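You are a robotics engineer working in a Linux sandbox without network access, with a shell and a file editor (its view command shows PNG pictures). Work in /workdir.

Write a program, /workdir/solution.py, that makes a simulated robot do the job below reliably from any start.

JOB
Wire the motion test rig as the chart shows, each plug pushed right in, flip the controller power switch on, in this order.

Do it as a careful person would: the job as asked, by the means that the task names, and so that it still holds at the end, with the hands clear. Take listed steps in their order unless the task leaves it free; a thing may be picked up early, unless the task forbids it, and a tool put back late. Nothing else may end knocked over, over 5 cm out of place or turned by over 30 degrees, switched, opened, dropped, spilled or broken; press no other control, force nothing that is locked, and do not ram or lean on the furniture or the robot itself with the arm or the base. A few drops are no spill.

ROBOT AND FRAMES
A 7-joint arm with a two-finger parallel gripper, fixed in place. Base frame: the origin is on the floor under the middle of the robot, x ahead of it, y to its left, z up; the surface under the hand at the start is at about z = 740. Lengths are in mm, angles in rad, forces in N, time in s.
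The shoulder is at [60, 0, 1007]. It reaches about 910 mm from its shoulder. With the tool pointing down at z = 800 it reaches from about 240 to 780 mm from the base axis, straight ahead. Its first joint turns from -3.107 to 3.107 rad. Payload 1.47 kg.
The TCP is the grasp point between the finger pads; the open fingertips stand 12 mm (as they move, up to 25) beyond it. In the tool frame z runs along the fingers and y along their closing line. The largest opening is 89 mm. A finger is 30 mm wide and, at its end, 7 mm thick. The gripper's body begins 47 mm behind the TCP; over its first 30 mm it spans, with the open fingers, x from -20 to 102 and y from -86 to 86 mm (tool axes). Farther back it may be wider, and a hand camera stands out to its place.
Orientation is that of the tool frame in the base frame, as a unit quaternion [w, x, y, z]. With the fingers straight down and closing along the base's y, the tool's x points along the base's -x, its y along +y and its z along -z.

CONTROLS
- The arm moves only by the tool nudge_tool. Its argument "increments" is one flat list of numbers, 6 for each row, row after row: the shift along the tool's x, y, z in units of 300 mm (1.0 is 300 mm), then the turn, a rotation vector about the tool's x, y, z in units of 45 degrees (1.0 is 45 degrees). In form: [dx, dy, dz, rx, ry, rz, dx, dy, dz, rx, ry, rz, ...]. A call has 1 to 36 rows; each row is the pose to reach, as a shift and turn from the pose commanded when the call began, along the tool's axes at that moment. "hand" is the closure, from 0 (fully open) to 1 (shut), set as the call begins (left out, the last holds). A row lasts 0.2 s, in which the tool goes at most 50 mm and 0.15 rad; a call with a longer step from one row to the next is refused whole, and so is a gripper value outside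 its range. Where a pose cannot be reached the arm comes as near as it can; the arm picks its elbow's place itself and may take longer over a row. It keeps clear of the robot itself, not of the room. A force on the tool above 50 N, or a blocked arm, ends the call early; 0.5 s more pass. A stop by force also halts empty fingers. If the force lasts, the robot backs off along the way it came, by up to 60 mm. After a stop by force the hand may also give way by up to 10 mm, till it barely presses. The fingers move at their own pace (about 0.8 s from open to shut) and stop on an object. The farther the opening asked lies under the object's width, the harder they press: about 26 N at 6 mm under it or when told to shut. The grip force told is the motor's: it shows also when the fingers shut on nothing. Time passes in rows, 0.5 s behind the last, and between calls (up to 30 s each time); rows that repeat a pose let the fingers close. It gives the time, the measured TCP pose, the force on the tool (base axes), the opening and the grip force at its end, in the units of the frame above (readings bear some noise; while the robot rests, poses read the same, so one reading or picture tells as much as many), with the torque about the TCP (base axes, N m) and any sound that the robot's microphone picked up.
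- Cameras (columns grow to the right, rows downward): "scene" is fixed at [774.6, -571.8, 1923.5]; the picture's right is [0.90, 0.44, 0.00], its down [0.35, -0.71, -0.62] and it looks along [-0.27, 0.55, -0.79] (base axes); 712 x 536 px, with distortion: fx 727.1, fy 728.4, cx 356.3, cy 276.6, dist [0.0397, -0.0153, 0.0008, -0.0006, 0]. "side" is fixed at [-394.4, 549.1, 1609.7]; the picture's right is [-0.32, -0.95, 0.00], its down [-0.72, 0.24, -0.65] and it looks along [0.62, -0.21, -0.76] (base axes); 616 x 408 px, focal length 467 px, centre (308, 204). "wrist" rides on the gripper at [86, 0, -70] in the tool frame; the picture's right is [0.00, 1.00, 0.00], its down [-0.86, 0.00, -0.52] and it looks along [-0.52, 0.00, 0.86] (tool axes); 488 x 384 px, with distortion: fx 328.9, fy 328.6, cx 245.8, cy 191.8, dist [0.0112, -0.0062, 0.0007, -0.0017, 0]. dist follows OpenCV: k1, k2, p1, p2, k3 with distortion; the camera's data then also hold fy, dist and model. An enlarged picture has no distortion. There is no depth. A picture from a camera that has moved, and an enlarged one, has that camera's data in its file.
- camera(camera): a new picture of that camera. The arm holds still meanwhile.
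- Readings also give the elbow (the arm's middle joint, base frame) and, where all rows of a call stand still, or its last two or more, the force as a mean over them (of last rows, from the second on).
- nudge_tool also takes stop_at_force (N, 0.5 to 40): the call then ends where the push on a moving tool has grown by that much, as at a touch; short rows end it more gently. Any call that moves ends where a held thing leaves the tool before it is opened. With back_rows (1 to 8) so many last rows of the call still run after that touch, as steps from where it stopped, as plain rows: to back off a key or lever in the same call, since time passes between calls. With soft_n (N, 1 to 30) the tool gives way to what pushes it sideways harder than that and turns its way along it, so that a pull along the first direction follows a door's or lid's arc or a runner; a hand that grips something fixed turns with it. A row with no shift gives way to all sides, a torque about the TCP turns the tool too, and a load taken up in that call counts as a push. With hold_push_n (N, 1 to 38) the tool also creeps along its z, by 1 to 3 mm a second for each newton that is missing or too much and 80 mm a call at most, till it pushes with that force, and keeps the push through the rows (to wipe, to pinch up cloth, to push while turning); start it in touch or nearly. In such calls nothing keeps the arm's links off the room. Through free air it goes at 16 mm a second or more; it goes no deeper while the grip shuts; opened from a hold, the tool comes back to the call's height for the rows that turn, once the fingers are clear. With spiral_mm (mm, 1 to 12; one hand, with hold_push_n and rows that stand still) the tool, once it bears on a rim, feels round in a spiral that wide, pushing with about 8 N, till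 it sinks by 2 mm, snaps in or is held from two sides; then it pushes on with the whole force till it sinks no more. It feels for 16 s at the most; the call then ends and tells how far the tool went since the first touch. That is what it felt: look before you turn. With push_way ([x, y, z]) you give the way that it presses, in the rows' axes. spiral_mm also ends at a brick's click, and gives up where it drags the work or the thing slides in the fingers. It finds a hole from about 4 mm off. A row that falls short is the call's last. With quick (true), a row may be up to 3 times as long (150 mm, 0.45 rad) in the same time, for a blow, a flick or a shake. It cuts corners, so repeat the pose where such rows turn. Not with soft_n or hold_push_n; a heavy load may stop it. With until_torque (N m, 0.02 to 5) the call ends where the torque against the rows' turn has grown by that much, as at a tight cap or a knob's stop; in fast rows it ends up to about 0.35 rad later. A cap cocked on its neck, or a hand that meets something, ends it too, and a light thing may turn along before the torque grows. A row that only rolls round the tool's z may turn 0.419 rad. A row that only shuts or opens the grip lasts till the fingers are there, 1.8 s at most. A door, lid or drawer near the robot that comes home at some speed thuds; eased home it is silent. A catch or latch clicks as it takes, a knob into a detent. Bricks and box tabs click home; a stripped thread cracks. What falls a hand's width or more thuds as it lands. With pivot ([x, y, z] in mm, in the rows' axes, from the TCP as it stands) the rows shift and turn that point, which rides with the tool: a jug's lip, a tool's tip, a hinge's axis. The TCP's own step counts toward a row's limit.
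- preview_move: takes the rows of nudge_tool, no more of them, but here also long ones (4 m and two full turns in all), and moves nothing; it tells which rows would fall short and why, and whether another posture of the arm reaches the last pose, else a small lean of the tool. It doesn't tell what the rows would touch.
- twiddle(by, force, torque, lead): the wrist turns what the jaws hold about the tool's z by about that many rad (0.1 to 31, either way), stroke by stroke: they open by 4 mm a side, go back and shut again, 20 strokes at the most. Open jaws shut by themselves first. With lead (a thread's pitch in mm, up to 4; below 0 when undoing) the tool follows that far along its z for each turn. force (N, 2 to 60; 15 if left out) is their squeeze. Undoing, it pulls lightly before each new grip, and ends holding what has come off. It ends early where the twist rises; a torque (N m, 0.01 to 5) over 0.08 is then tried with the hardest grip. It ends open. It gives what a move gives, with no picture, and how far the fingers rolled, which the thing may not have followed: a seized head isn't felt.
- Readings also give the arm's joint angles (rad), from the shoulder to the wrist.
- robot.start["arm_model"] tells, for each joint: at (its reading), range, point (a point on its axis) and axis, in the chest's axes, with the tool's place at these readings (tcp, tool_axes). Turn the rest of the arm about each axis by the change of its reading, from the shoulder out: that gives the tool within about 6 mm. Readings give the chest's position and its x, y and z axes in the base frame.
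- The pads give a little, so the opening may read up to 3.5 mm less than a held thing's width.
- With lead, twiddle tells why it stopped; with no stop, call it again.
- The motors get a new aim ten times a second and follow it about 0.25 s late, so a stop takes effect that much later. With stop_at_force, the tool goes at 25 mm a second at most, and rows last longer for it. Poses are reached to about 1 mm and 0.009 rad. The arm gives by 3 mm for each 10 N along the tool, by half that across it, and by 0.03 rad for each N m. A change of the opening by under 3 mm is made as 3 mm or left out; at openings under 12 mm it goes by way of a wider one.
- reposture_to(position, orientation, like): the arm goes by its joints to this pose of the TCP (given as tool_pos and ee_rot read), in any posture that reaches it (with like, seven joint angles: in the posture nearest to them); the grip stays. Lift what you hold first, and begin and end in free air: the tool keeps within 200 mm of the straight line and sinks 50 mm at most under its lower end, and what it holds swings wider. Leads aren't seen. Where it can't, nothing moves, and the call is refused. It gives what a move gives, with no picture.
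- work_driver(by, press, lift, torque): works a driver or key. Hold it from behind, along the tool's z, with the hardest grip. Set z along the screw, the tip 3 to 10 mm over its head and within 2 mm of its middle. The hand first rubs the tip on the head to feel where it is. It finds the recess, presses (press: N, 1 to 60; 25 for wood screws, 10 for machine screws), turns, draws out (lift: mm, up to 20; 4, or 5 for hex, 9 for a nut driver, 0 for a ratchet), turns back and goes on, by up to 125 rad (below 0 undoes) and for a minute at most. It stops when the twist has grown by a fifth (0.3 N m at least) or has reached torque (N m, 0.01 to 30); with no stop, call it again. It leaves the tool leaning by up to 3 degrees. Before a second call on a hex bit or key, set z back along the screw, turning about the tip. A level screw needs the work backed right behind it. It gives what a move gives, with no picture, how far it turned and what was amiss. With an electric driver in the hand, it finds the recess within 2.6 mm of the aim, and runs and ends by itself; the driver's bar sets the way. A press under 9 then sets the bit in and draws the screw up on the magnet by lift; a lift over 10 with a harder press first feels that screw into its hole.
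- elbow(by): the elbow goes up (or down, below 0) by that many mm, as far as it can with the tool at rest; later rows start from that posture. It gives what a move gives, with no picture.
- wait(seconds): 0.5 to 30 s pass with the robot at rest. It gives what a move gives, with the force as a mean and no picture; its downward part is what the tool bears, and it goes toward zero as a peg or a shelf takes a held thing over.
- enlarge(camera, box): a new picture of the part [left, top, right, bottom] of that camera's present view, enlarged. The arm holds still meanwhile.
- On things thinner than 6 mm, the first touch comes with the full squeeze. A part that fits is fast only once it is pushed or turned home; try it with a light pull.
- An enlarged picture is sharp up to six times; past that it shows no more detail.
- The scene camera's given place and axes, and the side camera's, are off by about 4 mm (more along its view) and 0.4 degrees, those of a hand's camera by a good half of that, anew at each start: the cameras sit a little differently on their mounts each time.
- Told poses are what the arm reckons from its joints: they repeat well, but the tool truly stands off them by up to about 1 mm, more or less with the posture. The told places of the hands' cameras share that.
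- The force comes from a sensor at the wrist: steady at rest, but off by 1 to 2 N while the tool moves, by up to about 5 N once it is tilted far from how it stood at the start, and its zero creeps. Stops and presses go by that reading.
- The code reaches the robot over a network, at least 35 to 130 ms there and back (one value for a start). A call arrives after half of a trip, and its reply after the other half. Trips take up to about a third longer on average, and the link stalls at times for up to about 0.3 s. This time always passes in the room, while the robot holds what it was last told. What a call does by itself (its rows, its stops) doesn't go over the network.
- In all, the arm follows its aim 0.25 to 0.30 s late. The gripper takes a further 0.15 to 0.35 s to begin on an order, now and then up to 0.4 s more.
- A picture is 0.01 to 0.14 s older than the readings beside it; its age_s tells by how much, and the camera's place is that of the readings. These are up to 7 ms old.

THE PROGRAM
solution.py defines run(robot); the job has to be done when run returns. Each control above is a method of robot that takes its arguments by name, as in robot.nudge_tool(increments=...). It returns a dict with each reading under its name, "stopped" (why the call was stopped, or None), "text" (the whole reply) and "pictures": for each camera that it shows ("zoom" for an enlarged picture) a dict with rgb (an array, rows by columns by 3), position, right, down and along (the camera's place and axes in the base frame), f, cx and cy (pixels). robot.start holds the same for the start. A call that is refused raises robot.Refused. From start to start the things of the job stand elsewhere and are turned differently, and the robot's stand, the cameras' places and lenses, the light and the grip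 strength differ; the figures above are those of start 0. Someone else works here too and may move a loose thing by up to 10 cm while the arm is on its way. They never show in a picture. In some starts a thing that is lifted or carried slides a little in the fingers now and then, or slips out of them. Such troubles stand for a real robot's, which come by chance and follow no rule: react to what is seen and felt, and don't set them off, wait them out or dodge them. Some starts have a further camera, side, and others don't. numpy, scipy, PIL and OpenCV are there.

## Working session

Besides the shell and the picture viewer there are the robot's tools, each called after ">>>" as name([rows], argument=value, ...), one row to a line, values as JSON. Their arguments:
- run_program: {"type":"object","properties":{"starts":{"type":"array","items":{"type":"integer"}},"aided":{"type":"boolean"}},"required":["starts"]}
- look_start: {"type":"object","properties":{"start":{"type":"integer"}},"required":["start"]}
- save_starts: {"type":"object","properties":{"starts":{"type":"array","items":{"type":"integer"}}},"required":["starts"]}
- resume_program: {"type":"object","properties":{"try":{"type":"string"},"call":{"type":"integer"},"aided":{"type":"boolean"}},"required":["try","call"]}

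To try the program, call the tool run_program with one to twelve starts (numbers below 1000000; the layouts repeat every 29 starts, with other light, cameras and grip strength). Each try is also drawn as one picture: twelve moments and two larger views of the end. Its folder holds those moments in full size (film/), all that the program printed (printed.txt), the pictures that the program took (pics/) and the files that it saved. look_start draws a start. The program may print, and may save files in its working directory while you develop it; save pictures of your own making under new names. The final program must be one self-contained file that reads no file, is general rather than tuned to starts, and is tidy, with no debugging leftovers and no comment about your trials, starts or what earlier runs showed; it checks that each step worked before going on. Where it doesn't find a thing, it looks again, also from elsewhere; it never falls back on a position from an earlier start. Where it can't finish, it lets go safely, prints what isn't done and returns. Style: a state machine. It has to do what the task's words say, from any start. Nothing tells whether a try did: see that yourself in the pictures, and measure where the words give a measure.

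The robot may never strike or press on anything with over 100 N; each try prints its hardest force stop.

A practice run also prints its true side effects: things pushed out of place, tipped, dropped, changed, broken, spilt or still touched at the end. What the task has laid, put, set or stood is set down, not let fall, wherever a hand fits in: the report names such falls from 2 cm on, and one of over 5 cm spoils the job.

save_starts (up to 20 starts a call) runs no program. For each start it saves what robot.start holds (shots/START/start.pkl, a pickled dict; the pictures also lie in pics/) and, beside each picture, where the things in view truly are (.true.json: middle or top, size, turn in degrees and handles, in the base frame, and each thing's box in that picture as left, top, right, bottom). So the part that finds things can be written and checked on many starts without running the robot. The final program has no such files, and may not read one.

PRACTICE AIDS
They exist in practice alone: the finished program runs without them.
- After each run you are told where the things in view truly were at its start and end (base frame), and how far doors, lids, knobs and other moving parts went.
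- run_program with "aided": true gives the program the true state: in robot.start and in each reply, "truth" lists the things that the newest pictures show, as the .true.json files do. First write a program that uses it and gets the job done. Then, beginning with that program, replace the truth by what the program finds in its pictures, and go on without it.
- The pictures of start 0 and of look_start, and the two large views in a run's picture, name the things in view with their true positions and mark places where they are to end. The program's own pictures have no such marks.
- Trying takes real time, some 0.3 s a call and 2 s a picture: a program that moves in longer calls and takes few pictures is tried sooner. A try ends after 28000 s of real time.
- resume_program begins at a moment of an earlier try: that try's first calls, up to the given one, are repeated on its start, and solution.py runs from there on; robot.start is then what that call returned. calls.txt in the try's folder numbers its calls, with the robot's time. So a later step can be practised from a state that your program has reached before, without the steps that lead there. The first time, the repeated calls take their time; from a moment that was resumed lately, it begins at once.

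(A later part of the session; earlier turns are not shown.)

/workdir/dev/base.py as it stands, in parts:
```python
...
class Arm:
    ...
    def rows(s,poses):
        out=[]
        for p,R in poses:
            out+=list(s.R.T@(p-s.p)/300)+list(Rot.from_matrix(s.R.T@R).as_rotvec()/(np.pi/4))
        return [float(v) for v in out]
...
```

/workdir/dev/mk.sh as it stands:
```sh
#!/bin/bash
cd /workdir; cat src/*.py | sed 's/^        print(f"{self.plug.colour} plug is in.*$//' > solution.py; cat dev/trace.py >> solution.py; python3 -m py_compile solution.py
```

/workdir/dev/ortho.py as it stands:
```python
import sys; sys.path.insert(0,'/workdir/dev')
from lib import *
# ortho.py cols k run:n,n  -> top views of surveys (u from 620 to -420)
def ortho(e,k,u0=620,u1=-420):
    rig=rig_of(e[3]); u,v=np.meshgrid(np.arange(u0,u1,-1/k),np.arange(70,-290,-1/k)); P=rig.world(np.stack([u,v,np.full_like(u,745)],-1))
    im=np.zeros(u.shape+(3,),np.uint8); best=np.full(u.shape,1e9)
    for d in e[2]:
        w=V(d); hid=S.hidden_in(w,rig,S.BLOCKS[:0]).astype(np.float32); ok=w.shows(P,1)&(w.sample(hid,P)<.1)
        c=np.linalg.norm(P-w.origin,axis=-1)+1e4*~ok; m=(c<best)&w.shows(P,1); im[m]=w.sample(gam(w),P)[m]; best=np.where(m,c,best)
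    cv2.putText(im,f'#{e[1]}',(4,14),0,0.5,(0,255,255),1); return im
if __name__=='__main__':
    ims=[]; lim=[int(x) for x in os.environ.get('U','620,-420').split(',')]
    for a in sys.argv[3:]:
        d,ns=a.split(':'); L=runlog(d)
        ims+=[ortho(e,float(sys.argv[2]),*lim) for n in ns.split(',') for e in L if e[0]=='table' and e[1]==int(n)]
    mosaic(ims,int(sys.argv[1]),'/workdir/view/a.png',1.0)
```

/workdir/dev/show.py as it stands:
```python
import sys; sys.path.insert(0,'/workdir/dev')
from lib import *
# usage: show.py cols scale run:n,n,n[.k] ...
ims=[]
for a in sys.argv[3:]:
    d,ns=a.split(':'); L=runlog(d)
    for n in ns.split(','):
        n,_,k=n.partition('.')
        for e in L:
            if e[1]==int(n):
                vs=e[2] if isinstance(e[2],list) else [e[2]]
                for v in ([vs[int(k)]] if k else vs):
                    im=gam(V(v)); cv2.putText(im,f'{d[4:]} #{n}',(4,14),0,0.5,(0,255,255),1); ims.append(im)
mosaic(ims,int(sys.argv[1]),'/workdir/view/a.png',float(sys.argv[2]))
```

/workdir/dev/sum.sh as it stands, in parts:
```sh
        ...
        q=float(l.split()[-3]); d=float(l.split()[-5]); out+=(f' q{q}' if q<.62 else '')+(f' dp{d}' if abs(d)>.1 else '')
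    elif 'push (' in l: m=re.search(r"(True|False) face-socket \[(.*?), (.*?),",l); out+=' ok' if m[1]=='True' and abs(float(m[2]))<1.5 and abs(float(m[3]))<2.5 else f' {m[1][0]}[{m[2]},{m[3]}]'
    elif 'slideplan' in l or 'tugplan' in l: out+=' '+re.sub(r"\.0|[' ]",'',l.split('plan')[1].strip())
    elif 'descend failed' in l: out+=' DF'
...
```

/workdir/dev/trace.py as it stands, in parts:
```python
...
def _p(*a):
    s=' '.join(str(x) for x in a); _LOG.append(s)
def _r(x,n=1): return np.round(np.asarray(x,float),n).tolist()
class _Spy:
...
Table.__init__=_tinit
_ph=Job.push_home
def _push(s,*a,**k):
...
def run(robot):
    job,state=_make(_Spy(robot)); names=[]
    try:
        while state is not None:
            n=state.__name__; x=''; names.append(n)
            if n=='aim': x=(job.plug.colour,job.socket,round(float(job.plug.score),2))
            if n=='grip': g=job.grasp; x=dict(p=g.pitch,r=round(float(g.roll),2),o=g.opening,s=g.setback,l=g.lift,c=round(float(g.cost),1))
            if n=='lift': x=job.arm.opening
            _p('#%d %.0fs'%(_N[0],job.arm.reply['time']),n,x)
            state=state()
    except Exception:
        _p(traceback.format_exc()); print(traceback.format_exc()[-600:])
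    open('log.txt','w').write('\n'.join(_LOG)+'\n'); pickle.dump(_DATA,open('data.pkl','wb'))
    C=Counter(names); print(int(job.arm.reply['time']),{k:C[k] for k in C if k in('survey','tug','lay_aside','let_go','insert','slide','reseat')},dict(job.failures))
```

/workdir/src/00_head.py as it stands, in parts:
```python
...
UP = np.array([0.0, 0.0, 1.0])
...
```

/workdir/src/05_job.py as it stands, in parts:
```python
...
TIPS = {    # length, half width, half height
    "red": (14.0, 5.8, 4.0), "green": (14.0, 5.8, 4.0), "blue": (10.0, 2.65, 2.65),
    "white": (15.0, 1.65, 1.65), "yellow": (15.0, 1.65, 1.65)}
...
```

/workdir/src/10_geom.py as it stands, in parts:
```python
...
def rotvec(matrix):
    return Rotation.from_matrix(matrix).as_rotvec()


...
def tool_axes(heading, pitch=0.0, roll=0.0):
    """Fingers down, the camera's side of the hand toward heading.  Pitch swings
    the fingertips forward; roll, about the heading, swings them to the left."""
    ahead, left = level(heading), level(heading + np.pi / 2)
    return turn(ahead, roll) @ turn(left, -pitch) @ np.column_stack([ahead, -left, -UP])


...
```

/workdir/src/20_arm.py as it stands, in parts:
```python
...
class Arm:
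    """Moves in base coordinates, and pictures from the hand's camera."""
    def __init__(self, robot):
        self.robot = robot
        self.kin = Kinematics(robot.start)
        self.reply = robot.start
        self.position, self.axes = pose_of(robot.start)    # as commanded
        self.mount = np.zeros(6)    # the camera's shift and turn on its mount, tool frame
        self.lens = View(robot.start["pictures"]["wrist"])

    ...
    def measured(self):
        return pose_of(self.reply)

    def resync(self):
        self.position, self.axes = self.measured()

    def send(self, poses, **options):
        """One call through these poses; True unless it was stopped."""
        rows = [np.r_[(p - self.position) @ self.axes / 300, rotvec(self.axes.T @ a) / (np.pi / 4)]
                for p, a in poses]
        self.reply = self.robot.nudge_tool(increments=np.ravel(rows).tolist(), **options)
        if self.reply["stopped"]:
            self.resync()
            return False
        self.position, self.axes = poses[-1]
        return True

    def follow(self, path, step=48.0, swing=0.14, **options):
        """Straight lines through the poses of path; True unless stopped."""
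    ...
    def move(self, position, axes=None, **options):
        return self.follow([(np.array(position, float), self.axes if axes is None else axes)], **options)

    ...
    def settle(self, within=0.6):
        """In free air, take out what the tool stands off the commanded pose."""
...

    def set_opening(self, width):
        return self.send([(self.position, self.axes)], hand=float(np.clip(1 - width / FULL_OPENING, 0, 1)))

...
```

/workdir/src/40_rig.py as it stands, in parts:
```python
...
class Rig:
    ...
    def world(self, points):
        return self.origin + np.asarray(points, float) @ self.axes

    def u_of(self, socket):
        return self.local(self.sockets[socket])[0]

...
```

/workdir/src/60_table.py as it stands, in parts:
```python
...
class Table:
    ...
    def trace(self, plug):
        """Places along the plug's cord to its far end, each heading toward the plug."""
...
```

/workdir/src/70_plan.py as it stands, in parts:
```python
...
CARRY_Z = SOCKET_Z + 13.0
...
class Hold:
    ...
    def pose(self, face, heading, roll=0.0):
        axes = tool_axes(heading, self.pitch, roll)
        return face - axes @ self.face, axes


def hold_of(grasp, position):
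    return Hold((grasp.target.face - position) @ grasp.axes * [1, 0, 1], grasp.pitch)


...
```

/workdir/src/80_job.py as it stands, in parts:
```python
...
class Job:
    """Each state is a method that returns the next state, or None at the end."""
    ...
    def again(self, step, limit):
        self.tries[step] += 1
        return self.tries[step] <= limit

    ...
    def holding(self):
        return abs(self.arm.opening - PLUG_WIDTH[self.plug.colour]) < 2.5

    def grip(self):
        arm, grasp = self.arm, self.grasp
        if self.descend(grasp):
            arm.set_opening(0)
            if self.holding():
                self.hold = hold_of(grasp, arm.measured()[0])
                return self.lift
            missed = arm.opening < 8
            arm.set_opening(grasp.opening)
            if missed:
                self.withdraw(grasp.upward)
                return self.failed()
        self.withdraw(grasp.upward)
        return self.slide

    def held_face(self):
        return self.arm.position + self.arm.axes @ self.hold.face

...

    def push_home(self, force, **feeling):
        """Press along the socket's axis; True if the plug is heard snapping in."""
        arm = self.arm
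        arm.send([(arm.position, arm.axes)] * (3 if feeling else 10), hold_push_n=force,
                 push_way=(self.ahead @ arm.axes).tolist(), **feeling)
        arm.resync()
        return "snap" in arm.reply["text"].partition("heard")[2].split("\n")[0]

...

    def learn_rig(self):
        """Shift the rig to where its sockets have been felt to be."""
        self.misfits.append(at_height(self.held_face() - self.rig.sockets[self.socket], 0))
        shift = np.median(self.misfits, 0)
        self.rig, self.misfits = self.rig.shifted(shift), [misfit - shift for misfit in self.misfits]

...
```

```bash
cd /workdir; grep -vE "^#|heard" runs/021_start31/log.txt | sed 's/\.0\b//g; s/, /,/g' | cut -c1-150
```

```text
     table #374 b(46,-86,36|1.31)
     table #376 b(42,-85,35|1.26)
     held #388 [19.1,-0,19.8] d [2.5,0.7,0.4] pitch 0 d 0.01 q 0.74 w 14.1
     #393 STOP stopped in row 10: the force on the tool changed by as much as was ask  F [0.8,2,-1.3] z 798.1 w 14.1
touch face [-0.7,-10.5,-0.3] F [0.8,2,-1.3] M [0.01,-0.01,0.04] tilt [0.006,0,-0.004] w 14.1 26.9 
  step face [-0.6,-10.7,-0.4] F [0.1,-2.1,0.7] M [0,-0.04,0.01] tilt [-0,-0.004,-0.006] w 14.1 27.1 
  step face [-0.7,-10.7,-0.4] F [-0.4,-5.7,0.7] M [0.08,-0.03,0] tilt [0.003,-0.003,-0.006] w 14.1 26.7 
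  step face [-0.7,-10,-0.4] F [-0.1,-7.6,1.4] M [0.1,-0.01,0.01] tilt [0.006,-0.004,-0.004] w 14.1 26.6 
  step face [-0.6,-9.9,-0.4] F [-0.1,-8.8,1.9] M [0.1,-0.03,0] tilt [0.008,-0.003,-0.004] w 14.1 27.1 
  step face [-0.7,-9.4,-0.2] F [-0.6,-8.3,0.8] M [0.12,-0.04,-0.02] tilt [0.01,-0.004,-0.006] w 14.1 27.1 
  step face [-0.6,-9,-0.1] F [-0.4,-11.6,2.5] M [0.13,-0.02,-0.01] tilt [0.012,-0.004,-0.006] w 14.1 27 
  step face [-0.7,-8.9,-0.1] F [-0.3,-12.2,2.7] M [0.16,-0.03,0] tilt [0.014,-0.003,-0.006] w 14.1 27.1 
  step face [-0.5,-8.6,-0.3] F [-0.1,-14.1,2.2] M [0.17,-0.03,0.01] tilt [0.019,-0.003,-0.004] w 14.1 26.8 
  step face [-0.5,-8.1,-0.3] F [-0.6,-16.1,2.9] M [0.23,-0.04,-0.01] tilt [0.019,-0.005,-0.006] w 14.1 26.8 
  step face [-0.8,-8.1,-0.2] F [0.4,-16.8,1.7] M [0.3,-0.06,0.02] tilt [0.026,-0.005,-0.002] w 14.1 27.2 
  step face [-0.8,-7.9,-0.1] F [-0.3,-18.5,2.5] M [0.31,-0.06,0] tilt [0.028,-0.004,-0.004] w 14.1 26.4 
  step face [-0.8,-7.6,-0.1] F [-0.4,-20.1,1.9] M [0.33,-0.01,0] tilt [0.032,-0.004,-0.002] w 14.1 26.9 
  step face [-0.6,-5.4,-0.2] F [-0.8,-17.3,0.1] M [0.32,-0.04,0] tilt [0.032,-0.004,-0.004] w 14.1 26.7 
  step face [-0.7,-3.3,-0.2] F [-0.4,-18.4,0.9] M [0.28,-0.04,0.01] tilt [0.029,-0.003,-0.002] w 14.1 26.6 SNAP
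  step face [-0.7,-3.3,-0.1] F [-0.3,-11.5,-3.6] M [0.28,-0.03,0.01] tilt [0.028,-0.004,-0.002] w 14.1 27 
  step face [-0.8,-3.3,-0.2] F [0.3,-10.2,-2.8] M [0.25,-0.04,0.02] tilt [0.025,-0.003,-0.002] w 14.1 27.4 
  step face [-0.7,-3.2,-0.1] F [0.1,-8.2,-2.5] M [0.2,-0.04,0.01] tilt [0.019,-0.003,-0.002] w 14.1 26.4 
  step face [-0.8,-3.3,-0.2] F [0.6,-6.4,-3.2] M [0.18,-0.03,0.03] tilt [0.017,-0.004,-0.002] w 14.1 27.2 
  step face [-0.7,-3.3,-0.2] F [0.4,-4.6,-2.9] M [0.11,-0.04,0.02] tilt [0.014,-0.003,-0.002] w 14.1 27.2 
  step face [-0.8,-3.2,-0.2] F [0.4,-2.8,-3.4] M [0.08,-0.04,0.02] tilt [0.008,-0.003,-0.002] w 14.1 26.5 
  step face [-0.9,-3.5,-0.3] F [1.6,-0.8,-5] M [0.09,-0.02,0.05] tilt [0.01,-0.002,-0.002] w 14.1 27.3 
  step face [-0.8,-3.5,-0.3] F [1.7,0.4,-2.6] M [0.01,0.01,0.05] tilt [0.003,-0.001,-0.002] w 14.1 26.6 
  step face [-0.9,-3.4,-0.4] F [1.3,2.6,-2.4] M [-0.05,-0.04,0.06] tilt [0.001,-0.002,-0.002] w 14.1 26.4 
  step face [-0.9,-3.5,-0.4] F [1.2,4.9,-2.1] M [-0.08,-0.05,0.05] tilt [-0.004,-0.002,-0.004] w 14.1 27 
  step face [-0.9,-3.4,-0.4] F [1.4,6.9,-3] M [-0.12,-0.01,0.05] tilt [-0.006,-0.002,-0.004] w 14.1 27.1 
  step face [-0.9,-3.5,-0.4] F [1.3,9.3,-3] M [-0.13,-0.02,0.05] tilt [-0.01,-0.002,-0.004] w 14.1 26.8 
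  step face [-0.5,-3.5,-0.5] F [0.8,11.2,-2.7] M [-0.16,-0.01,0.04] tilt [-0.014,-0.002,-0.004] w 14.1 27 
  step face [-0.6,-3.4,-0.6] F [0.6,14.2,-4.4] M [-0.2,-0.01,0.03] tilt [-0.017,-0.001,-0.006] w 14.1 26.1 
  step face [-0.5,-3.5,-0.5] F [1,15,-3.3] M [-0.25,-0.01,0.05] tilt [-0.021,-0.002,-0.004] w 14.1 26.7 
  step face [-0.5,-3.5,-0.6] F [1,17.1,-3.1] M [-0.31,-0.04,0.04] tilt [-0.025,-0.002,-0.004] w 14.1 26.7 
  step face [-0.6,-5,-0.7] F [0.7,16.5,-1.6] M [-0.35,-0.05,0.03] tilt [-0.025,-0.002,-0.006] w 14.1 26.9 
  step face [-0.9,-6,-0.7] F [0.6,16.3,-0.8] M [-0.29,-0.04,0.03] tilt [-0.025,-0.002,-0.006] w 14.1 27.6 
  step face [-0.9,-6.2,-0.7] F [0.8,16.3,-1.1] M [-0.29,-0.04,0.04] tilt [-0.025,-0.002,-0.006] w 14.1 27.3 
  step face [1.3,-18.9,-8.2] F [0.3,-0.1,-0.3] M [-0.01,-0.04,0.02] tilt [0.002,-0.004,-0.004] w 14.1 26.7 
  step face [0.4,-19.8,-8.2] F [0.4,-0.1,-0.2] M [-0.01,-0.06,0.01] tilt [0.002,-0.004,-0.004] w 14.1 26.8 
     held #430 [21.6,0.7,20.2] d [0.8,0.3,1.3] pitch 0 d 0.039 q 0.74 w 14.1
     #435 STOP stopped in row 9: the force on the tool changed by as much as was aske  F [0.9,0.1,-1.1] z 798.1 w 14.1
touch face [-0.9,-10,-0.5] F [-0.6,0.7,-1.1] M [-0.01,-0.04,0] tilt [-0.002,0,-0.002] w 14.1 26.6 
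soft face [-0.7,-1.8,-1.8] F [-0.5,-34.7,4.1] M [0.55,-0.03,0] tilt [0.072,0,0.003] w 14.1 27.1 SNAP
  step face [-0.7,-1.8,-1.8] F [0.1,-31.9,1.4] M [0.56,-0.01,-0.03] tilt [0.072,0,0.003] w 14.1 26.9 
  step face [-0.8,-1.7,-1.8] F [-0.1,-29.3,0.8] M [0.59,-0.02,0] tilt [0.072,0,0.003] w 14.1 26.7 
  step face [-0.7,-1.8,-1.8] F [-0.2,-25,-1.4] M [0.68,-0.03,0.01] tilt [0.072,0,0.003] w 14.1 26.7 
  step face [-0.7,-1.8,-1.9] F [0.3,-22.8,-2.5] M [0.67,-0.02,-0.01] tilt [0.072,0,0.003] w 14.1 27.3 
  step face [-0.8,-1.8,-1.8] F [0,-20.4,-2.3] M [0.66,-0.02,0.01] tilt [0.067,0.001,0.003] w 14.1 27.7 
  step face [-0.8,-1.7,-1.7] F [0.6,-18.3,-3.2] M [0.61,-0.01,-0.01] tilt [0.065,-0,0.003] w 14.1 26 
  step face [-0.8,-1.8,-1.6] F [0.4,-16.1,-2.7] M [0.57,-0.01,0.01] tilt [0.061,0,0.003] w 14.1 26.6 
  step face [-0.8,-1.7,-1.6] F [0.1,-12.9,-4.2] M [0.54,-0.01,0.01] tilt [0.056,0.001,0.003] w 14.1 26.8 
  step face [-0.8,-1.7,-1.6] F [0.7,-12,-3.2] M [0.51,-0.03,0] tilt [0.053,-0.001,0.003] w 14.1 27 
  step face [-0.8,-1.8,-1.7] F [0.4,-10,-3] M [0.42,-0.01,0.01] tilt [0.05,0,0.003] w 14.1 27.3 
  step face [-0.8,-1.8,-1.6] F [0.1,-8.1,-2.6] M [0.37,-0.03,0.02] tilt [0.044,-0,0.003] w 14.1 26.8 
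  step face [-0.8,-1.8,-1.6] F [0.7,-6.4,-3.4] M [0.21,-0.04,0] tilt [0.044,-0,0.003] w 14.1 27.3 
  step face [-0.8,-1.8,-1.8] F [0.4,-4,-3.1] M [0.27,-0.03,0] tilt [0.041,0.001,0.003] w 14.1 26.6 
  step face [-0.6,-1.8,-1.8] F [1,-3.3,-2.1] M [0.22,-0.02,0] tilt [0.04,0.003,0.003] w 14.1 26.5 
  step face [-0.7,-1.8,-1.8] F [1.1,-1.3,-5.9] M [0.25,-0.02,0] tilt [0.037,0.001,0.003] w 14.1 27.1 
  step face [-0.7,-1.8,-1.8] F [0.7,-0.6,-4.6] M [0.26,-0.02,0.02] tilt [0.032,0.001,0.003] w 14.1 26.7 
     #453 STOP stopped in row 2: the force on the tool changed by as much as was aske  F [-1.4,-0.8,-1.9] z 798.1 w 14.1
     held #454 [22.4,1.1,21.5] d [-3.6,0.9,-13] pitch 0.04 d -0.488 q 0.32 w 14.1
```

```bash
cd /workdir; python3 - <<'E'
import sys; sys.path.insert(0,'dev'); from ed import *
p='src/20_arm.py'
sub(p,'''        self.mount = np.zeros(6)''','''        self.snaps = 0    # how many have been heard
        self.mount = np.zeros(6)''')
sub(p,'''        if self.reply["stopped"]:
            self.resync()''','''        self.snaps += "snap" in self.reply["text"].partition("heard")[2].split("\\n")[0]
        if self.reply["stopped"]:
            self.resync()''')
sub(p,'''    def set_opening''','''    def press(self, way, force, rows, **options):
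        """Push along way with this force for so many rows."""
        self.send([(self.position, self.axes)] * rows, hold_push_n=force, push_way=(way @ self.axes).tolist(), **options)
        self.resync()

    def set_opening''')
sub(p,'''        self.send([(self.position, self.axes)] * rows, hold_push_n=force, push_way=(way @ self.axes).tolist(), **options)
''','''        way = (way @ self.axes).tolist()
        self.send([(self.position, self.axes)] * rows, hold_push_n=force, push_way=way, **options)
''')
p='src/80_job.py'
cut(p,'    def push_home','    def learn_rig','''    def push_home(self):
        """Press along the socket's axis, giving way sideways, and ease off again."""
        self.arm.press(self.ahead, 38, 11, soft_n=3)
        self.arm.press(self.ahead, 2, 7, soft_n=3)

    def gap(self):
        return (self.rig.sockets[self.socket] - self.held_face()) @ self.ahead

    def insert(self):
        """Push the plug in till it is heard to snap; after a miss, feel round for the hole."""
        arm, tip, snaps = self.arm, TIPS[self.plug.colour][0], self.arm.snaps
        aside = (0, 0, 2, -2)[self.tries["push"]] * self.rig.axes[0]
        home, axes = self.hold.pose(self.rig.sockets[self.socket] + aside, self.rig.heading)
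        before = home - (tip + 7) * self.ahead
        if (arm.follow([(before - 6 * self.ahead + 10 * UP, axes), (before, axes)], step=8, stop_at_force=7)
                and arm.settle() and self.holding()):
            arm.move(home, step=2, stop_at_force=4)
            if self.tries["push"]:
                arm.press(self.ahead, 34, 3, spiral_mm=5)
            if not self.tries["push"] or (arm.snaps == snaps and self.gap() < tip - 2):
                self.push_home()
            if arm.snaps > snaps:
                self.learn_rig()
                return self.release
        return self.back_off

    def back_off(self):
        """Draw the plug back from a socket that it did not snap into."""
        arm, rig = self.arm, self.rig
        arm.move(arm.position - max(25 - self.gap(), 3) * self.ahead, step=5, stop_at_force=38)
        if arm.opening < 9:
            return self.release    # it stayed in the socket: the inspection will tell how far
        if not arm.move(*self.hold.pose(rig.world([rig.u_of(self.socket), -55, CARRY_Z]), rig.heading),
                        step=8, stop_at_force=8):
            return self.let_go
        if self.again("push", 3):
            return self.check_hold
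        self.failures[self.socket] += 1
        return self.lay_aside

''')
sub(p,'''            if self.holding():
                self.hold = hold_of(grasp, arm.measured()[0])
                self.push_home(38)
''','''            if self.holding():
                self.push_home()
''')
p='dev/trace.py'
cut(p,'_ph=Job.push_home','_gs=gap','''_ph=Arm.press
def _push(s,way,force,rows,**k):
    j=_Spy.job; g=j.gap() if j.hold else 0; n=s.snaps; _ph(s,way,force,rows,**k); P,R=s.measured()
    if j.hold: _p('     push',force,'spiral' if 'spiral_mm' in k else 'soft','from',_r(g),s.snaps>n,'face-socket',_r(j.rig.axes@(P+R@j.hold.face-j.rig.sockets[j.socket])),'F',_r(j.rig.axes@s.force),'w',s.opening,'tilt',_r(rotvec(R@tool_axes(j.rig.heading,j.hold.pitch).T)@j.rig.axes.T,3))
Arm.press=_push
''')
sub(p,"names=[]\n","names=[]; _Spy.job=job\n")
p='dev/sum.sh'
cut(p,"    elif 'push (' in l","    elif 'slideplan'","""    elif ' push 3' in l:
        m=re.search(r"push \\d+ (\\w+) from (\\S+) (True|False) face-socket \\[(.*?), (.*?),",l); out+=' '+('S' if m[1]=='spiral' else '')+m[2]+('ok' if m[3]=='True' else f'F[{m[4]},{m[5]}]')
""")
E
awk 'length>120{print FILENAME": "FNR": "length}' src/*.py; dev/mk.sh
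```

```text
(no output)
```

>>> run_program(starts=[58,60,61,66])

```text
start 58: the program ran to its end; ended at 1064 s after 569 calls; force stops 0; side effects: none; picture: runs/022_start58/film.png
truly, at the start (base frame, mm): red lead middle [228.0, 438.0, 743.0]; red plug middle [83.0, 552.0, 747.0], turned 52.0 degrees; red plug middle [374.0, 323.0, 747.0], turned -128.0 degrees; green lead middle [88.0, 407.0, 743.0]; green plug middle [-26.0, 553.0, 747.0], turned 38.0 degrees; green plug middle [202.0, 261.0, 747.0], turned -142.0 degrees; blue lead middle [204.0, 584.0, 743.0]; blue plug middle [102.0, 736.0, 747.0], turned 34.0 degrees; blue plug middle [305.0, 431.0, 747.0], turned -146.0 degrees; white lead middle [520.0, 54.0, 743.0]; white plug middle [389.0, 185.0, 747.0], turned 46.0 degrees; white plug middle [656.0, -72.0, 747.0], turned -134.0 degrees; yellow lead middle [454.0, 227.0, 743.0]; yellow plug middle [365.0, 389.0, 747.0], turned 29.0 degrees; yellow plug middle [544.0, 64.0, 747.0], turned -151.0 degrees; controller power switch middle [483.0, 370.0, 818.0], turned to -0.0 degrees (shut 0.0, open 50.0)
truly, at the end (base frame, mm): red lead middle [233.0, 449.0, 757.0]; red plug middle [217.0, 587.0, 778.0], turned -43.0 degrees; red plug middle [340.0, 465.0, 778.0], turned -45.0 degrees; green lead middle [298.0, 395.0, 768.0]; green plug middle [279.0, 525.0, 778.0], turned -43.0 degrees; green plug middle [371.0, 433.0, 778.0], turned -44.0 degrees; blue lead middle [389.0, 285.0, 759.0]; blue plug middle [401.0, 401.0, 779.0], turned -45.0 degrees; blue plug middle [520.0, 282.0, 778.0], turned -45.0 degrees; white lead middle [443.0, 239.0, 759.0]; white plug middle [434.0, 372.0, 778.0], turned -45.0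 degrees; white plug middle [574.0, 231.0, 778.0], turned -45.0 degrees; yellow lead middle [489.0, 202.0, 758.0]; yellow plug middle [465.0, 340.0, 778.0], turned -45.0 degrees; yellow plug middle [624.0, 181.0, 778.0], turned -45.0 degrees; controller power switch middle [491.0, 378.0, 818.0], turned to 50.0 degrees (shut 0.0, open 50.0)
truly, parts that move: controller power switch turns from 0 (shut) to 50 (open) degrees: -0 at the start, -0 to 50 on the way, 50 at the end
the controller is switched on
1063 {'survey': 22, 'insert': 10, 'slide': 11} {'controller FAN': 3.2999999999999994}

start 60: the program ran to its end; ended at 971 s after 543 calls; force stops 0; side effects: none; picture: runs/022_start60/film.png
truly, at the start (base frame, mm): red lead middle [255.0, 421.0, 743.0]; red plug middle [91.0, 507.0, 747.0], turned 63.0 degrees; red plug middle [418.0, 334.0, 747.0], turned -118.0 degrees; green lead middle [165.0, 436.0, 743.0]; green plug middle [50.0, 581.0, 747.0], turned 38.0 degrees; green plug middle [280.0, 291.0, 747.0], turned -142.0 degrees; blue lead middle [319.0, 538.0, 743.0]; blue plug middle [211.0, 684.0, 747.0], turned 38.0 degrees; blue plug middle [437.0, 396.0, 747.0], turned -142.0 degrees; white lead middle [484.0, 309.0, 743.0]; white plug middle [342.0, 427.0, 747.0], turned 50.0 degrees; white plug middle [626.0, 191.0, 747.0], turned -131.0 degrees; yellow lead middle [564.0, 162.0, 743.0]; yellow plug middle [495.0, 331.0, 747.0], turned 17.0 degrees; yellow plug middle [648.0, -2.0, 747.0], turned -156.0 degrees; controller power switch middle [518.0, 405.0, 818.0], turned to -0.0 degrees (shut 0.0, open 50.0)
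truly, at the end (base frame, mm): red lead middle [256.0, 496.0, 754.0]; red plug middle [252.0, 623.0, 778.0], turned -45.0 degrees; red plug middle [375.0, 500.0, 778.0], turned -45.0 degrees; green lead middle [290.0, 451.0, 759.0]; green plug middle [314.0, 561.0, 778.0], turned -45.0 degrees; green plug middle [406.0, 469.0, 778.0], turned -45.0 degrees; blue lead middle [461.0, 375.0, 786.0]; blue plug middle [436.0, 436.0, 778.0], turned -45.0 degrees; blue plug middle [555.0, 318.0, 778.0], turned -46.0 degrees; white lead middle [490.0, 297.0, 762.0]; white plug middle [469.0, 407.0, 778.0], turned -59.0 degrees; white plug middle [610.0, 266.0, 778.0], turned -153.0 degrees; yellow lead middle [522.0, 235.0, 758.0]; yellow plug middle [500.0, 376.0, 778.0], turned -45.0 degrees; yellow plug middle [659.0, 217.0, 778.0], turned -45.0 degrees; controller power switch middle [527.0, 414.0, 818.0], turned to 50.0 degrees (shut 0.0, open 50.0)
truly, parts that move: controller power switch turns from 0 (shut) to 50 (open) degrees: -0 at the start, -0 to 50 on the way, 50 at the end
the controller is switched on
970 {'survey': 19, 'insert': 12, 'let_go': 1, 'slide': 4, 'lay_aside': 3} {'controller X': 1, 'controller STOP': 1.3, 'end stop': 2, 'controller PROBE': 1.6}

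start 61: the program ran to its end; ended at 892 s after 501 calls; force stops 0; side effects: none; picture: runs/022_start61/film.png
truly, at the start (base frame, mm): red lead middle [133.0, 365.0, 744.0]; red plug middle [26.0, 512.0, 747.0], turned 43.0 degrees; red plug middle [241.0, 219.0, 747.0], turned -135.0 degrees; green lead middle [151.0, 354.0, 743.0]; green plug middle [0.0, 461.0, 747.0], turned 51.0 degrees; green plug middle [300.0, 246.0, 747.0], turned -132.0 degrees; blue lead middle [197.0, 564.0, 743.0]; blue plug middle [71.0, 697.0, 747.0], turned 43.0 degrees; blue plug middle [322.0, 430.0, 747.0], turned -137.0 degrees; white lead middle [663.0, 59.0, 743.0]; white plug middle [546.0, 202.0, 747.0], turned 39.0 degrees; white plug middle [781.0, -85.0, 747.0], turned -141.0 degrees; yellow lead middle [529.0, 137.0, 743.0]; yellow plug middle [423.0, 289.0, 747.0], turned 35.0 degrees; yellow plug middle [634.0, -16.0, 747.0], turned -145.0 degrees; controller power switch middle [518.0, 335.0, 818.0], turned to -0.0 degrees (shut 0.0, open 50.0)
truly, at the end (base frame, mm): red lead middle [249.0, 427.0, 758.0]; red plug middle [252.0, 552.0, 778.0], turned -45.0 degrees; red plug middle [375.0, 429.0, 778.0], turned -45.0 degrees; green lead middle [290.0, 380.0, 759.0]; green plug middle [314.0, 490.0, 778.0], turned -45.0 degrees; green plug middle [406.0, 398.0, 778.0], turned -45.0 degrees; blue lead middle [432.0, 249.0, 763.0]; blue plug middle [436.0, 366.0, 778.0], turned -45.0 degrees; blue plug middle [555.0, 247.0, 778.0], turned -45.0 degrees; white lead middle [479.0, 198.0, 760.0]; white plug middle [469.0, 336.0, 778.0], turned -45.0 degrees; white plug middle [610.0, 196.0, 778.0], turned -46.0 degrees; yellow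 lead middle [517.0, 170.0, 758.0]; yellow plug middle [500.0, 305.0, 778.0], turned -44.0 degrees; yellow plug middle [659.0, 146.0, 778.0], turned -46.0 degrees; controller power switch middle [527.0, 343.0, 818.0], turned to 50.0 degrees (shut 0.0, open 50.0)
truly, parts that move: controller power switch turns from 0 (shut) to 50 (open) degrees: -0 at the start, -0 to 50 on the way, 50 at the end
the controller is switched on
891 {'survey': 17, 'insert': 11, 'lay_aside': 2, 'slide': 3} {'controller STOP': 1, 'bed probe': 1, 'fan': 1.9000000000000001}

start 66: the program ran to its end; ended at 858 s after 463 calls; force stops 0; side effects: none; picture: runs/022_start66/film.png
truly, at the start (base frame, mm): red lead middle [97.0, 408.0, 743.0]; red plug middle [-53.0, 516.0, 747.0], turned 54.0 degrees; red plug middle [247.0, 300.0, 747.0], turned -126.0 degrees; green lead middle [107.0, 554.0, 743.0]; green plug middle [12.0, 713.0, 747.0], turned 31.0 degrees; green plug middle [201.0, 395.0, 747.0], turned -149.0 degrees; blue lead middle [230.0, 466.0, 744.0]; blue plug middle [69.0, 555.0, 747.0], turned 61.0 degrees; blue plug middle [390.0, 377.0, 747.0], turned -119.0 degrees; white lead middle [462.0, 96.0, 743.0]; white plug middle [318.0, 213.0, 747.0], turned 51.0 degrees; white plug middle [607.0, -20.0, 747.0], turned -129.0 degrees; yellow lead middle [364.0, 292.0, 743.0]; yellow plug middle [260.0, 445.0, 747.0], turned 34.0 degrees; yellow plug middle [469.0, 138.0, 747.0], turned -146.0 degrees; controller power switch middle [448.0, 405.0, 818.0], turned to -0.0 degrees (shut 0.0, open 50.0)
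truly, at the end (base frame, mm): red lead middle [179.0, 497.0, 758.0]; red plug middle [181.0, 623.0, 778.0], turned -44.0 degrees; red plug middle [304.0, 500.0, 777.0], turned -45.0 degrees; green lead middle [301.0, 466.0, 757.0]; green plug middle [244.0, 560.0, 778.0], turned -44.0 degrees; green plug middle [336.0, 469.0, 778.0], turned -45.0 degrees; blue lead middle [364.0, 326.0, 761.0]; blue plug middle [366.0, 437.0, 778.0], turned 135.0 degrees; blue plug middle [484.0, 318.0, 778.0], turned 135.0 degrees; white lead middle [407.0, 273.0, 765.0]; white plug middle [398.0, 407.0, 778.0], turned -45.0 degrees; white plug middle [539.0, 266.0, 778.0], turned -45.0 degrees; yellow lead middle [451.0, 238.0, 758.0]; yellow plug middle [429.0, 376.0, 778.0], turned -45.0 degrees; yellow plug middle [588.0, 217.0, 778.0], turned -45.0 degrees; controller power switch middle [456.0, 414.0, 818.0], turned to 50.0 degrees (shut 0.0, open 50.0)
truly, parts that move: controller power switch turns from 0 (shut) to 50 (open) degrees: -0 at the start, -0 to 50 on the way, 50 at the end
the controller is switched on
858 {'survey': 16, 'lay_aside': 2, 'insert': 10, 'slide': 3} {'fan': 2, 'controller PROBE': 0.3, 'controller FAN': 0.6}
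```

```bash
cd /workdir; dev/sum.sh 022_start58 022_start60 022_start61 022_start66
```

```text
== 022_start58
#22 PROBE g(p0.12,r-0.1,l1.7,c0.6) w14.4 13.0ok | bed probe g(p0.12,o24,l6,c1.7) w14.1 11.3ok | fan w14.1 13.1ok | X motor w15.2 9.8ok | X w15.2 11.2ok | end stop w14.1 q0.61 14.5ok | STOP w14.1 13.2ok | FAN #245:slide ([213,-109],cord,[159,-113],by,[-71,-71])
#263 Y motor w14.7 12.5ok | Y w14.7 12.1ok | FAN #328:slide ([189,-123],plug,[189,-123],by,[11,28])
#345 FAN #347:slide ([191,-119],cord,[143,-143],by,[-71,-71])
#366 FAN #368:slide ([173,-126],cord,[144,-157],by,[-53,-53])
#385 FAN #387:slide ([171,-125],cord,[142,-157],by,[-53,-53])
#406 FAN #408:slide ([172,-124],cord,[144,-156],by,[-53,-53])
#424 FAN #426:slide ([173,-126],cord,[144,-157],by,[-53,-53])
#443 FAN(1.0) #445:slide ([173,-126],cord,[144,-157],by,[-53,-53])
#463 FAN #465:slide ([148,-151],cord,[121,-183],by,[-53,-53])
#482 FAN #484:slide ([146,-147],cord,[121,-180],by,[-53,-53])
#501 FAN(1.0) #503:slide ([147,-150],cord,[118,-183],by,[-53,-53])
#521 FAN(1.0) g(o24,l6,c1.5) w14.1 dp-0.241 10.2ok | 1028s inspect 4.0 3.5 3.0 3.0 3.25 2.75 3.0 3.0 2.75 3.0
#558 1040s flip_switch
#568 1060s finish
== 022_start60
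#21 fan g(r0.2,l1.6,c0.7) w14.9 q0.57 10.9ok | FAN w13.9 9.6ok | X w14.9 #87:let_go
#99 STOP(0.82) #101:slide ([128,-76],plug,[147,-80],by,[69,-29])
#121 STOP(0.96) g(o21,s11,c0.7) w13.9 q0.59 q0.59 S13.5F[0.8,-11.5] 11.5F[0.8,-4.2] q0.38 dp-0.478 #150:lay_aside
#163 X motor g(p0.12,o24,l6,c1.7) w15.2 9.2ok | Y motor w15.2 9.4ok | X w15.2 dp0.142 8.4ok | Y w15.2 9.6ok | end stop g(r0.2,l1.6,c0.7) w14.9 q0.49 #299:lay_aside
#313 bed probe w13.9 7.6ok | end stop g(o24,l6,c1.5) w15.5 q0.49 #358:lay_aside
#372 PROBE #374:slide ([-40,-82],cord,[-65,-116],by,[-100,-0])
#391 STOP w13.9 q0.59 10.9ok | end stop w14.5 11.4ok | PROBE(0.74) #459:slide ([-232,-100],cord,[-153,-117],by,[35,-35])
#479 PROBE(0.74) #481:slide ([-101,-144],cord,[-144,-127],by,[-53,-53])
#497 PROBE g(o24,l6,c1.5) w13.9 10.3ok | 937s inspect 1.75 1.75 1.5 1.75 2.0 2.0 2.0 2.0 2.25 2.0
#532 947s flip_switch
#542 968s finish
== 022_start61
#21 PROBE w14.0 11.5ok | STOP g(r-0.2,l1.6,c0.7) w14.8 q0.44 dp-0.184 #65:lay_aside
#78 bed probe g(p0.12,r0.44,l1.36,c1.8)
#100 end stop g(o21,s11,l6,c2.2) w14.0 q0.55 13.1ok | STOP w14.0 q0.57 11.1ok | fan g(r0.2,l1.6,c0.7) w15.2 q0.54 dp0.315 12.7F[-1.0,1.1] q0.52 dp-0.385 #183:lay_aside
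#197 FAN w14.0 7.5ok | Y w15.2 11.7ok | Y motor w15.2 13.0ok | X motor w15.2 12.2ok | X w15.2 9.6ok | bed probe w14.0 8.3ok | fan #392:slide ([-159,-102],plug,[-163,-104],by,[-0,-100])
#408 fan(0.71) #412:slide ([-152,-92],cord,[-143,-138],by,[35,-35])
#432 fan #434:slide ([-132,-99],cord,[-126,-153],by,[92,-92])
#452 fan g(o24,l6,c1.5) w14.0 10.0ok | 856s inspect 0.25 0.5 0.5 1.25 1.0 1.0 1.5 1.25 1.5 1.0
#489 866s flip_switch
#500 888s finish
== 022_start66
#21 fan g(p0.22,r0.1,l1.7,c0.8) w14.4 q0.56 dp-0.488 #34:lay_aside
#48 bed probe w14.1 13.3ok | end stop w14.1 7.9ok | PROBE(0.97) #114:slide ([67,-169],cord,[14,-154],by,[-53,53])
#131 PROBE g(p0.12,o24,l6,c1.7) w14.1 12.7ok | STOP w14.1 12.9ok | FAN #192:slide ([220,-105],plug,[222,-101],by,[46,-19])
#211 FAN #213:slide ([243,-80],plug,[243,-80],by,[35,-35])
#230 Y motor w14.8 9.8ok | X motor w14.8 11.9ok | fan g(p0.12,o21,c0.5) w14.1 dp-0.227 #309:lay_aside
#322 FAN g(o24,l6,c1.5) w14.1 10.4ok | X w15.2 13.8ok | Y w14.8 12.2ok | fan w14.1 10.9ok | 824s inspect 2.25 2.5 2.75 2.5 2.25 2.25 2.5 3.25 2.25 3.25
#452 835s flip_switch
#462 855s finish
```

```bash
cd /workdir; U=400,-130 python3 dev/ortho.py 3 1.15 022_start58:243,263,326,345,366,385,443,463,521; sed -n '/^#366 .*aim/,/^#406 .*aim/p' runs/022_start58/log.txt | cut -c1-170 | grep -E "STOP|table"
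```

```text
     table #368 b(172,-125,46|1.06)
     #373 STOP stopped in row 13: the force on the tool changed by as much as was ask  F [-0.6, -0.4, 1.6] z 769.2 w 0.0
     table #385 b(172,-122,46|1.04)
     table #387 b(170,-124,46|1.05)
     #394 STOP stopped in row 12: the force on the tool changed by as much as was ask  F [-0.1, -0.1, 1.5] z 769.2 w 0.0
     table #406 b(172,-122,45|1.05)
```

View /workdir/view/a.png

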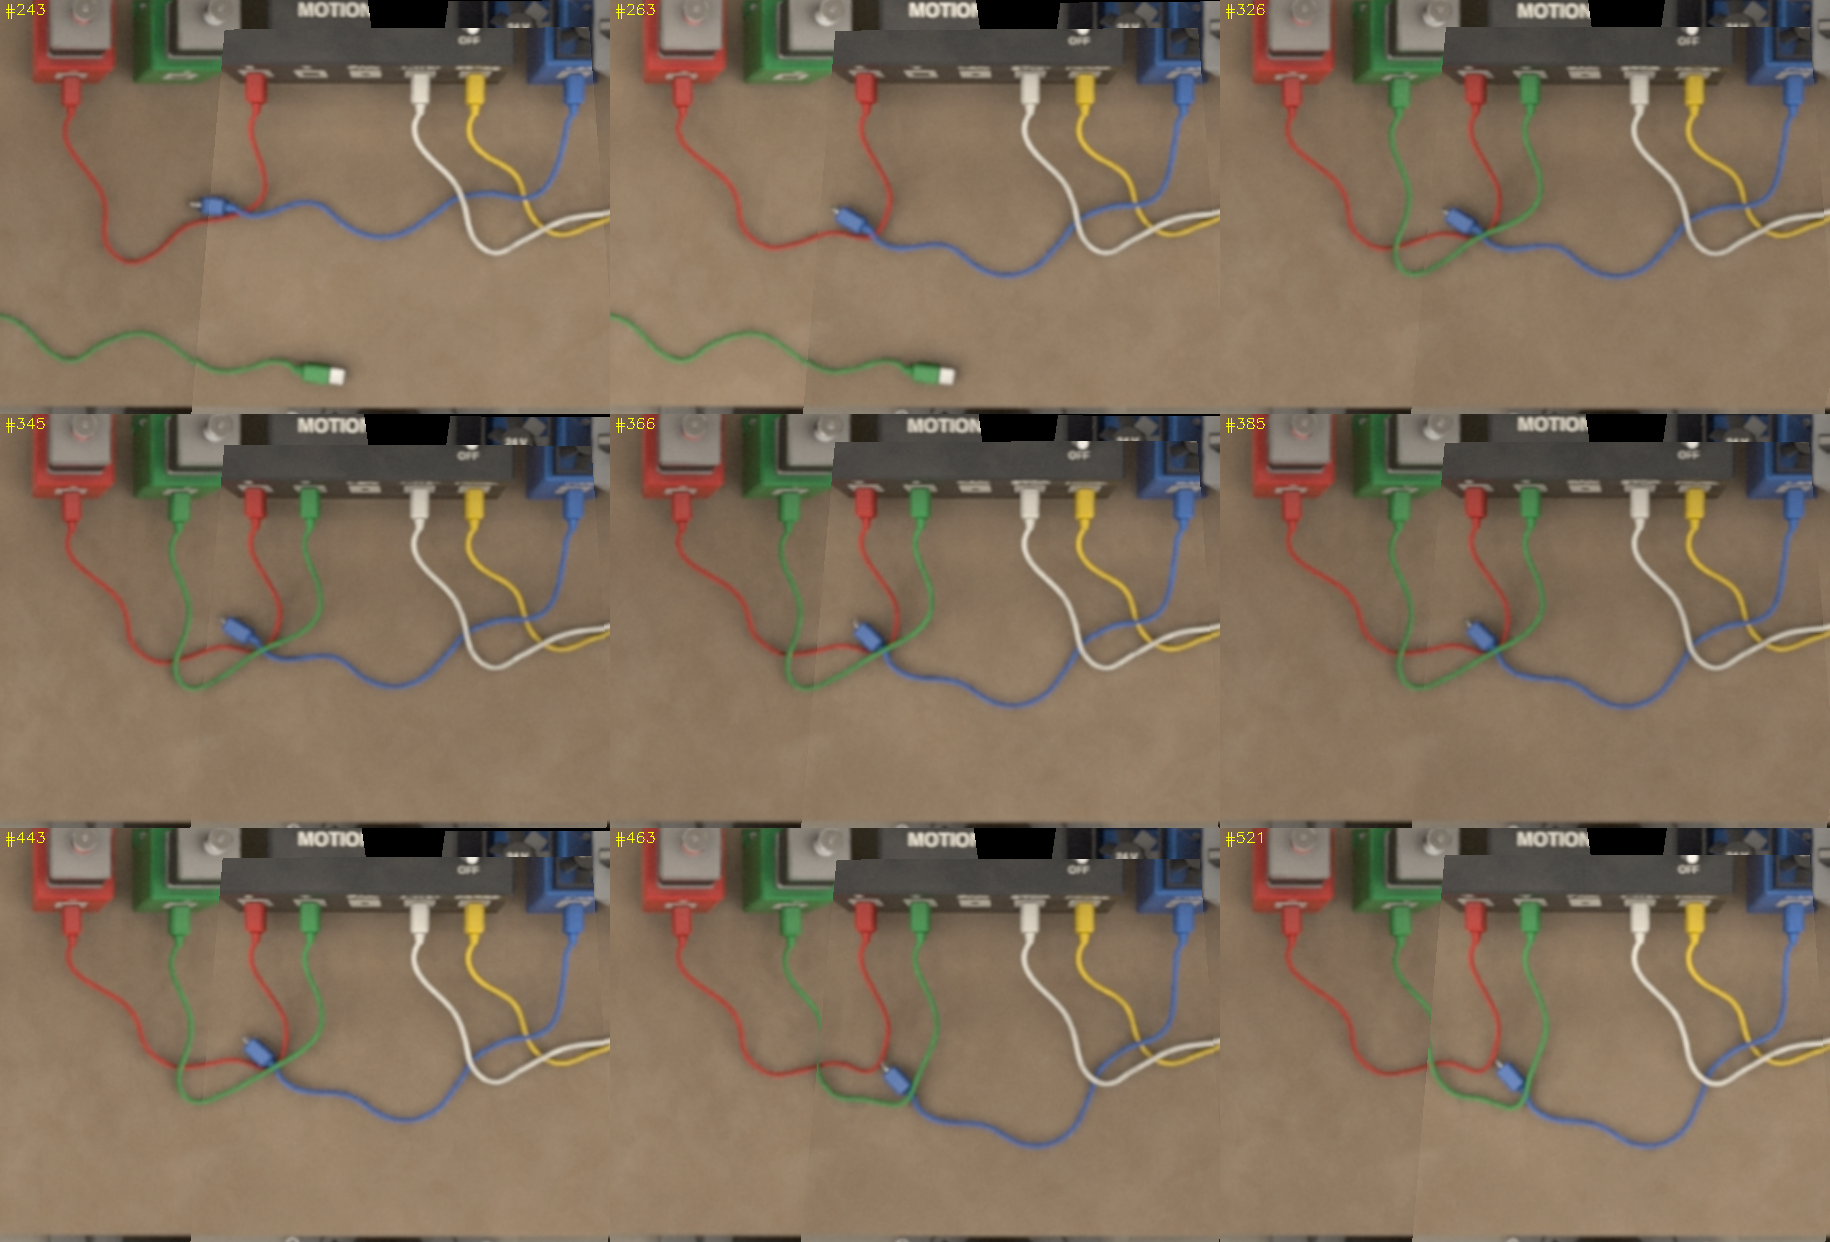

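```bash
cd /workdir; for s in 60 61 66; do grep -E "held #" runs/022_start$s/log.txt | awk -v s=$s '$(NF-2)<0.6 || $(NF-4)>0.13 || $(NF-4)<-0.13 {print s,$0}' | cut -c1-130; done; sed -n '/^#7[0-9] .*aim/,/^#99 /p' runs/022_start60/log.txt | cut -c1-170 | head -12; python3 dev/show.py 5 0.75 022_start60:33,133,141,150,299,358 022_start61:65,174,183 022_start66:34,309 022_start58:533
```

```text
60      held #32 [19.8, 0.0, 24.0] d [-0.6, -0.6, 1.9] pitch 0.0 d 0.024 q 0.57 w 14.9
60      held #135 [25.6, -0.0, 19.8] d [1.8, -0.1, 0.9] pitch 0.0 d -0.006 q 0.59 w 13.9
60      held #139 [27.4, -0.1, 20.7] d [-0.1, -0.1, 0.0] pitch 0.0 d -0.004 q 0.59 w 13.9
60      held #150 [27.3, -0.2, 20.7] d [-6.6, 0.3, -8.7] pitch 0.0 d -0.478 q 0.38 w 13.9
60      held #237 [20.8, 0.0, 20.2] d [0.7, 0.3, 0.9] pitch 0.0 d 0.142 q 0.72 w 15.2
60      held #299 [19.8, 0.0, 24.0] d [-0.3, -0.5, 1.3] pitch 0.0 d 0.001 q 0.49 w 14.9
60      held #358 [20.6, 0.0, 25.2] d [-0.7, 0.5, 1.0] pitch 0.0 d -0.011 q 0.49 w 14.9
60      held #405 [19.9, -0.0, 22.5] d [3.6, -0.3, -0.9] pitch 0.0 d -0.073 q 0.59 w 13.9
61      held #65 [20.0, -0.0, 24.2] d [-0.0, 0.8, -0.7] pitch 0.0 d -0.184 q 0.44 w 14.8
61      held #114 [25.8, 0.0, 24.2] d [-1.4, 0.3, 0.2] pitch 0.0 d 0.02 q 0.55 w 14.0
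61      held #143 [20.0, -0.0, 19.9] d [0.8, 0.1, 0.5] pitch 0.0 d -0.001 q 0.57 w 14.0
61      held #175 [19.6, 0.0, 24.2] d [-3.8, -0.4, 4.9] pitch 0.0 d 0.315 q 0.54 w 14.8
61      held #183 [15.7, -0.4, 29.1] d [0.3, 0.8, -6.3] pitch 0.31 d -0.385 q 0.52 w 14.0
66      held #34 [19.3, 0.0, 29.4] d [0.8, -0.6, -5.4] pitch 0.22 d -0.488 q 0.56 w 14.4
66      held #309 [20.4, 0.0, 24.7] d [1.8, -0.2, -4.6] pitch 0.12 d -0.227 q 0.75 w 14.1
#76 139s aim ('red', 'controller X', 1.32)
     table #78 r(24,-99,-72|1.27)
#78 143s grip {'p': 0.0, 'r': 0.0, 'o': 26, 's': 5, 'l': np.float64(1.8), 'c': 0.0}
#84 155s lift 14.9
#85 156s carry 
     #87 STOP stopped in row 12: the force on the tool changed by as much as was ask  F [4.0, -0.3, -0.4] z 812.5 w 15.2
#87 163s let_go 
     #88 STOP stopped in row 11: the force on the tool changed by as much as was ask  F [3.3, 0.3, 1.2] z 781.7 w 15.2
#91 170s survey 
     table #99 g(451,-184,83|1.26) g(89,-227,-97|1.24) r(121,-91,-14|1.37) r(410,-214,107|1.33) w(-224,-54,-87|1.27) w(137,-86,-83|0.82) y(-376,-172,-109|1.35) y(-38,-48,
#99 180s choose 
```

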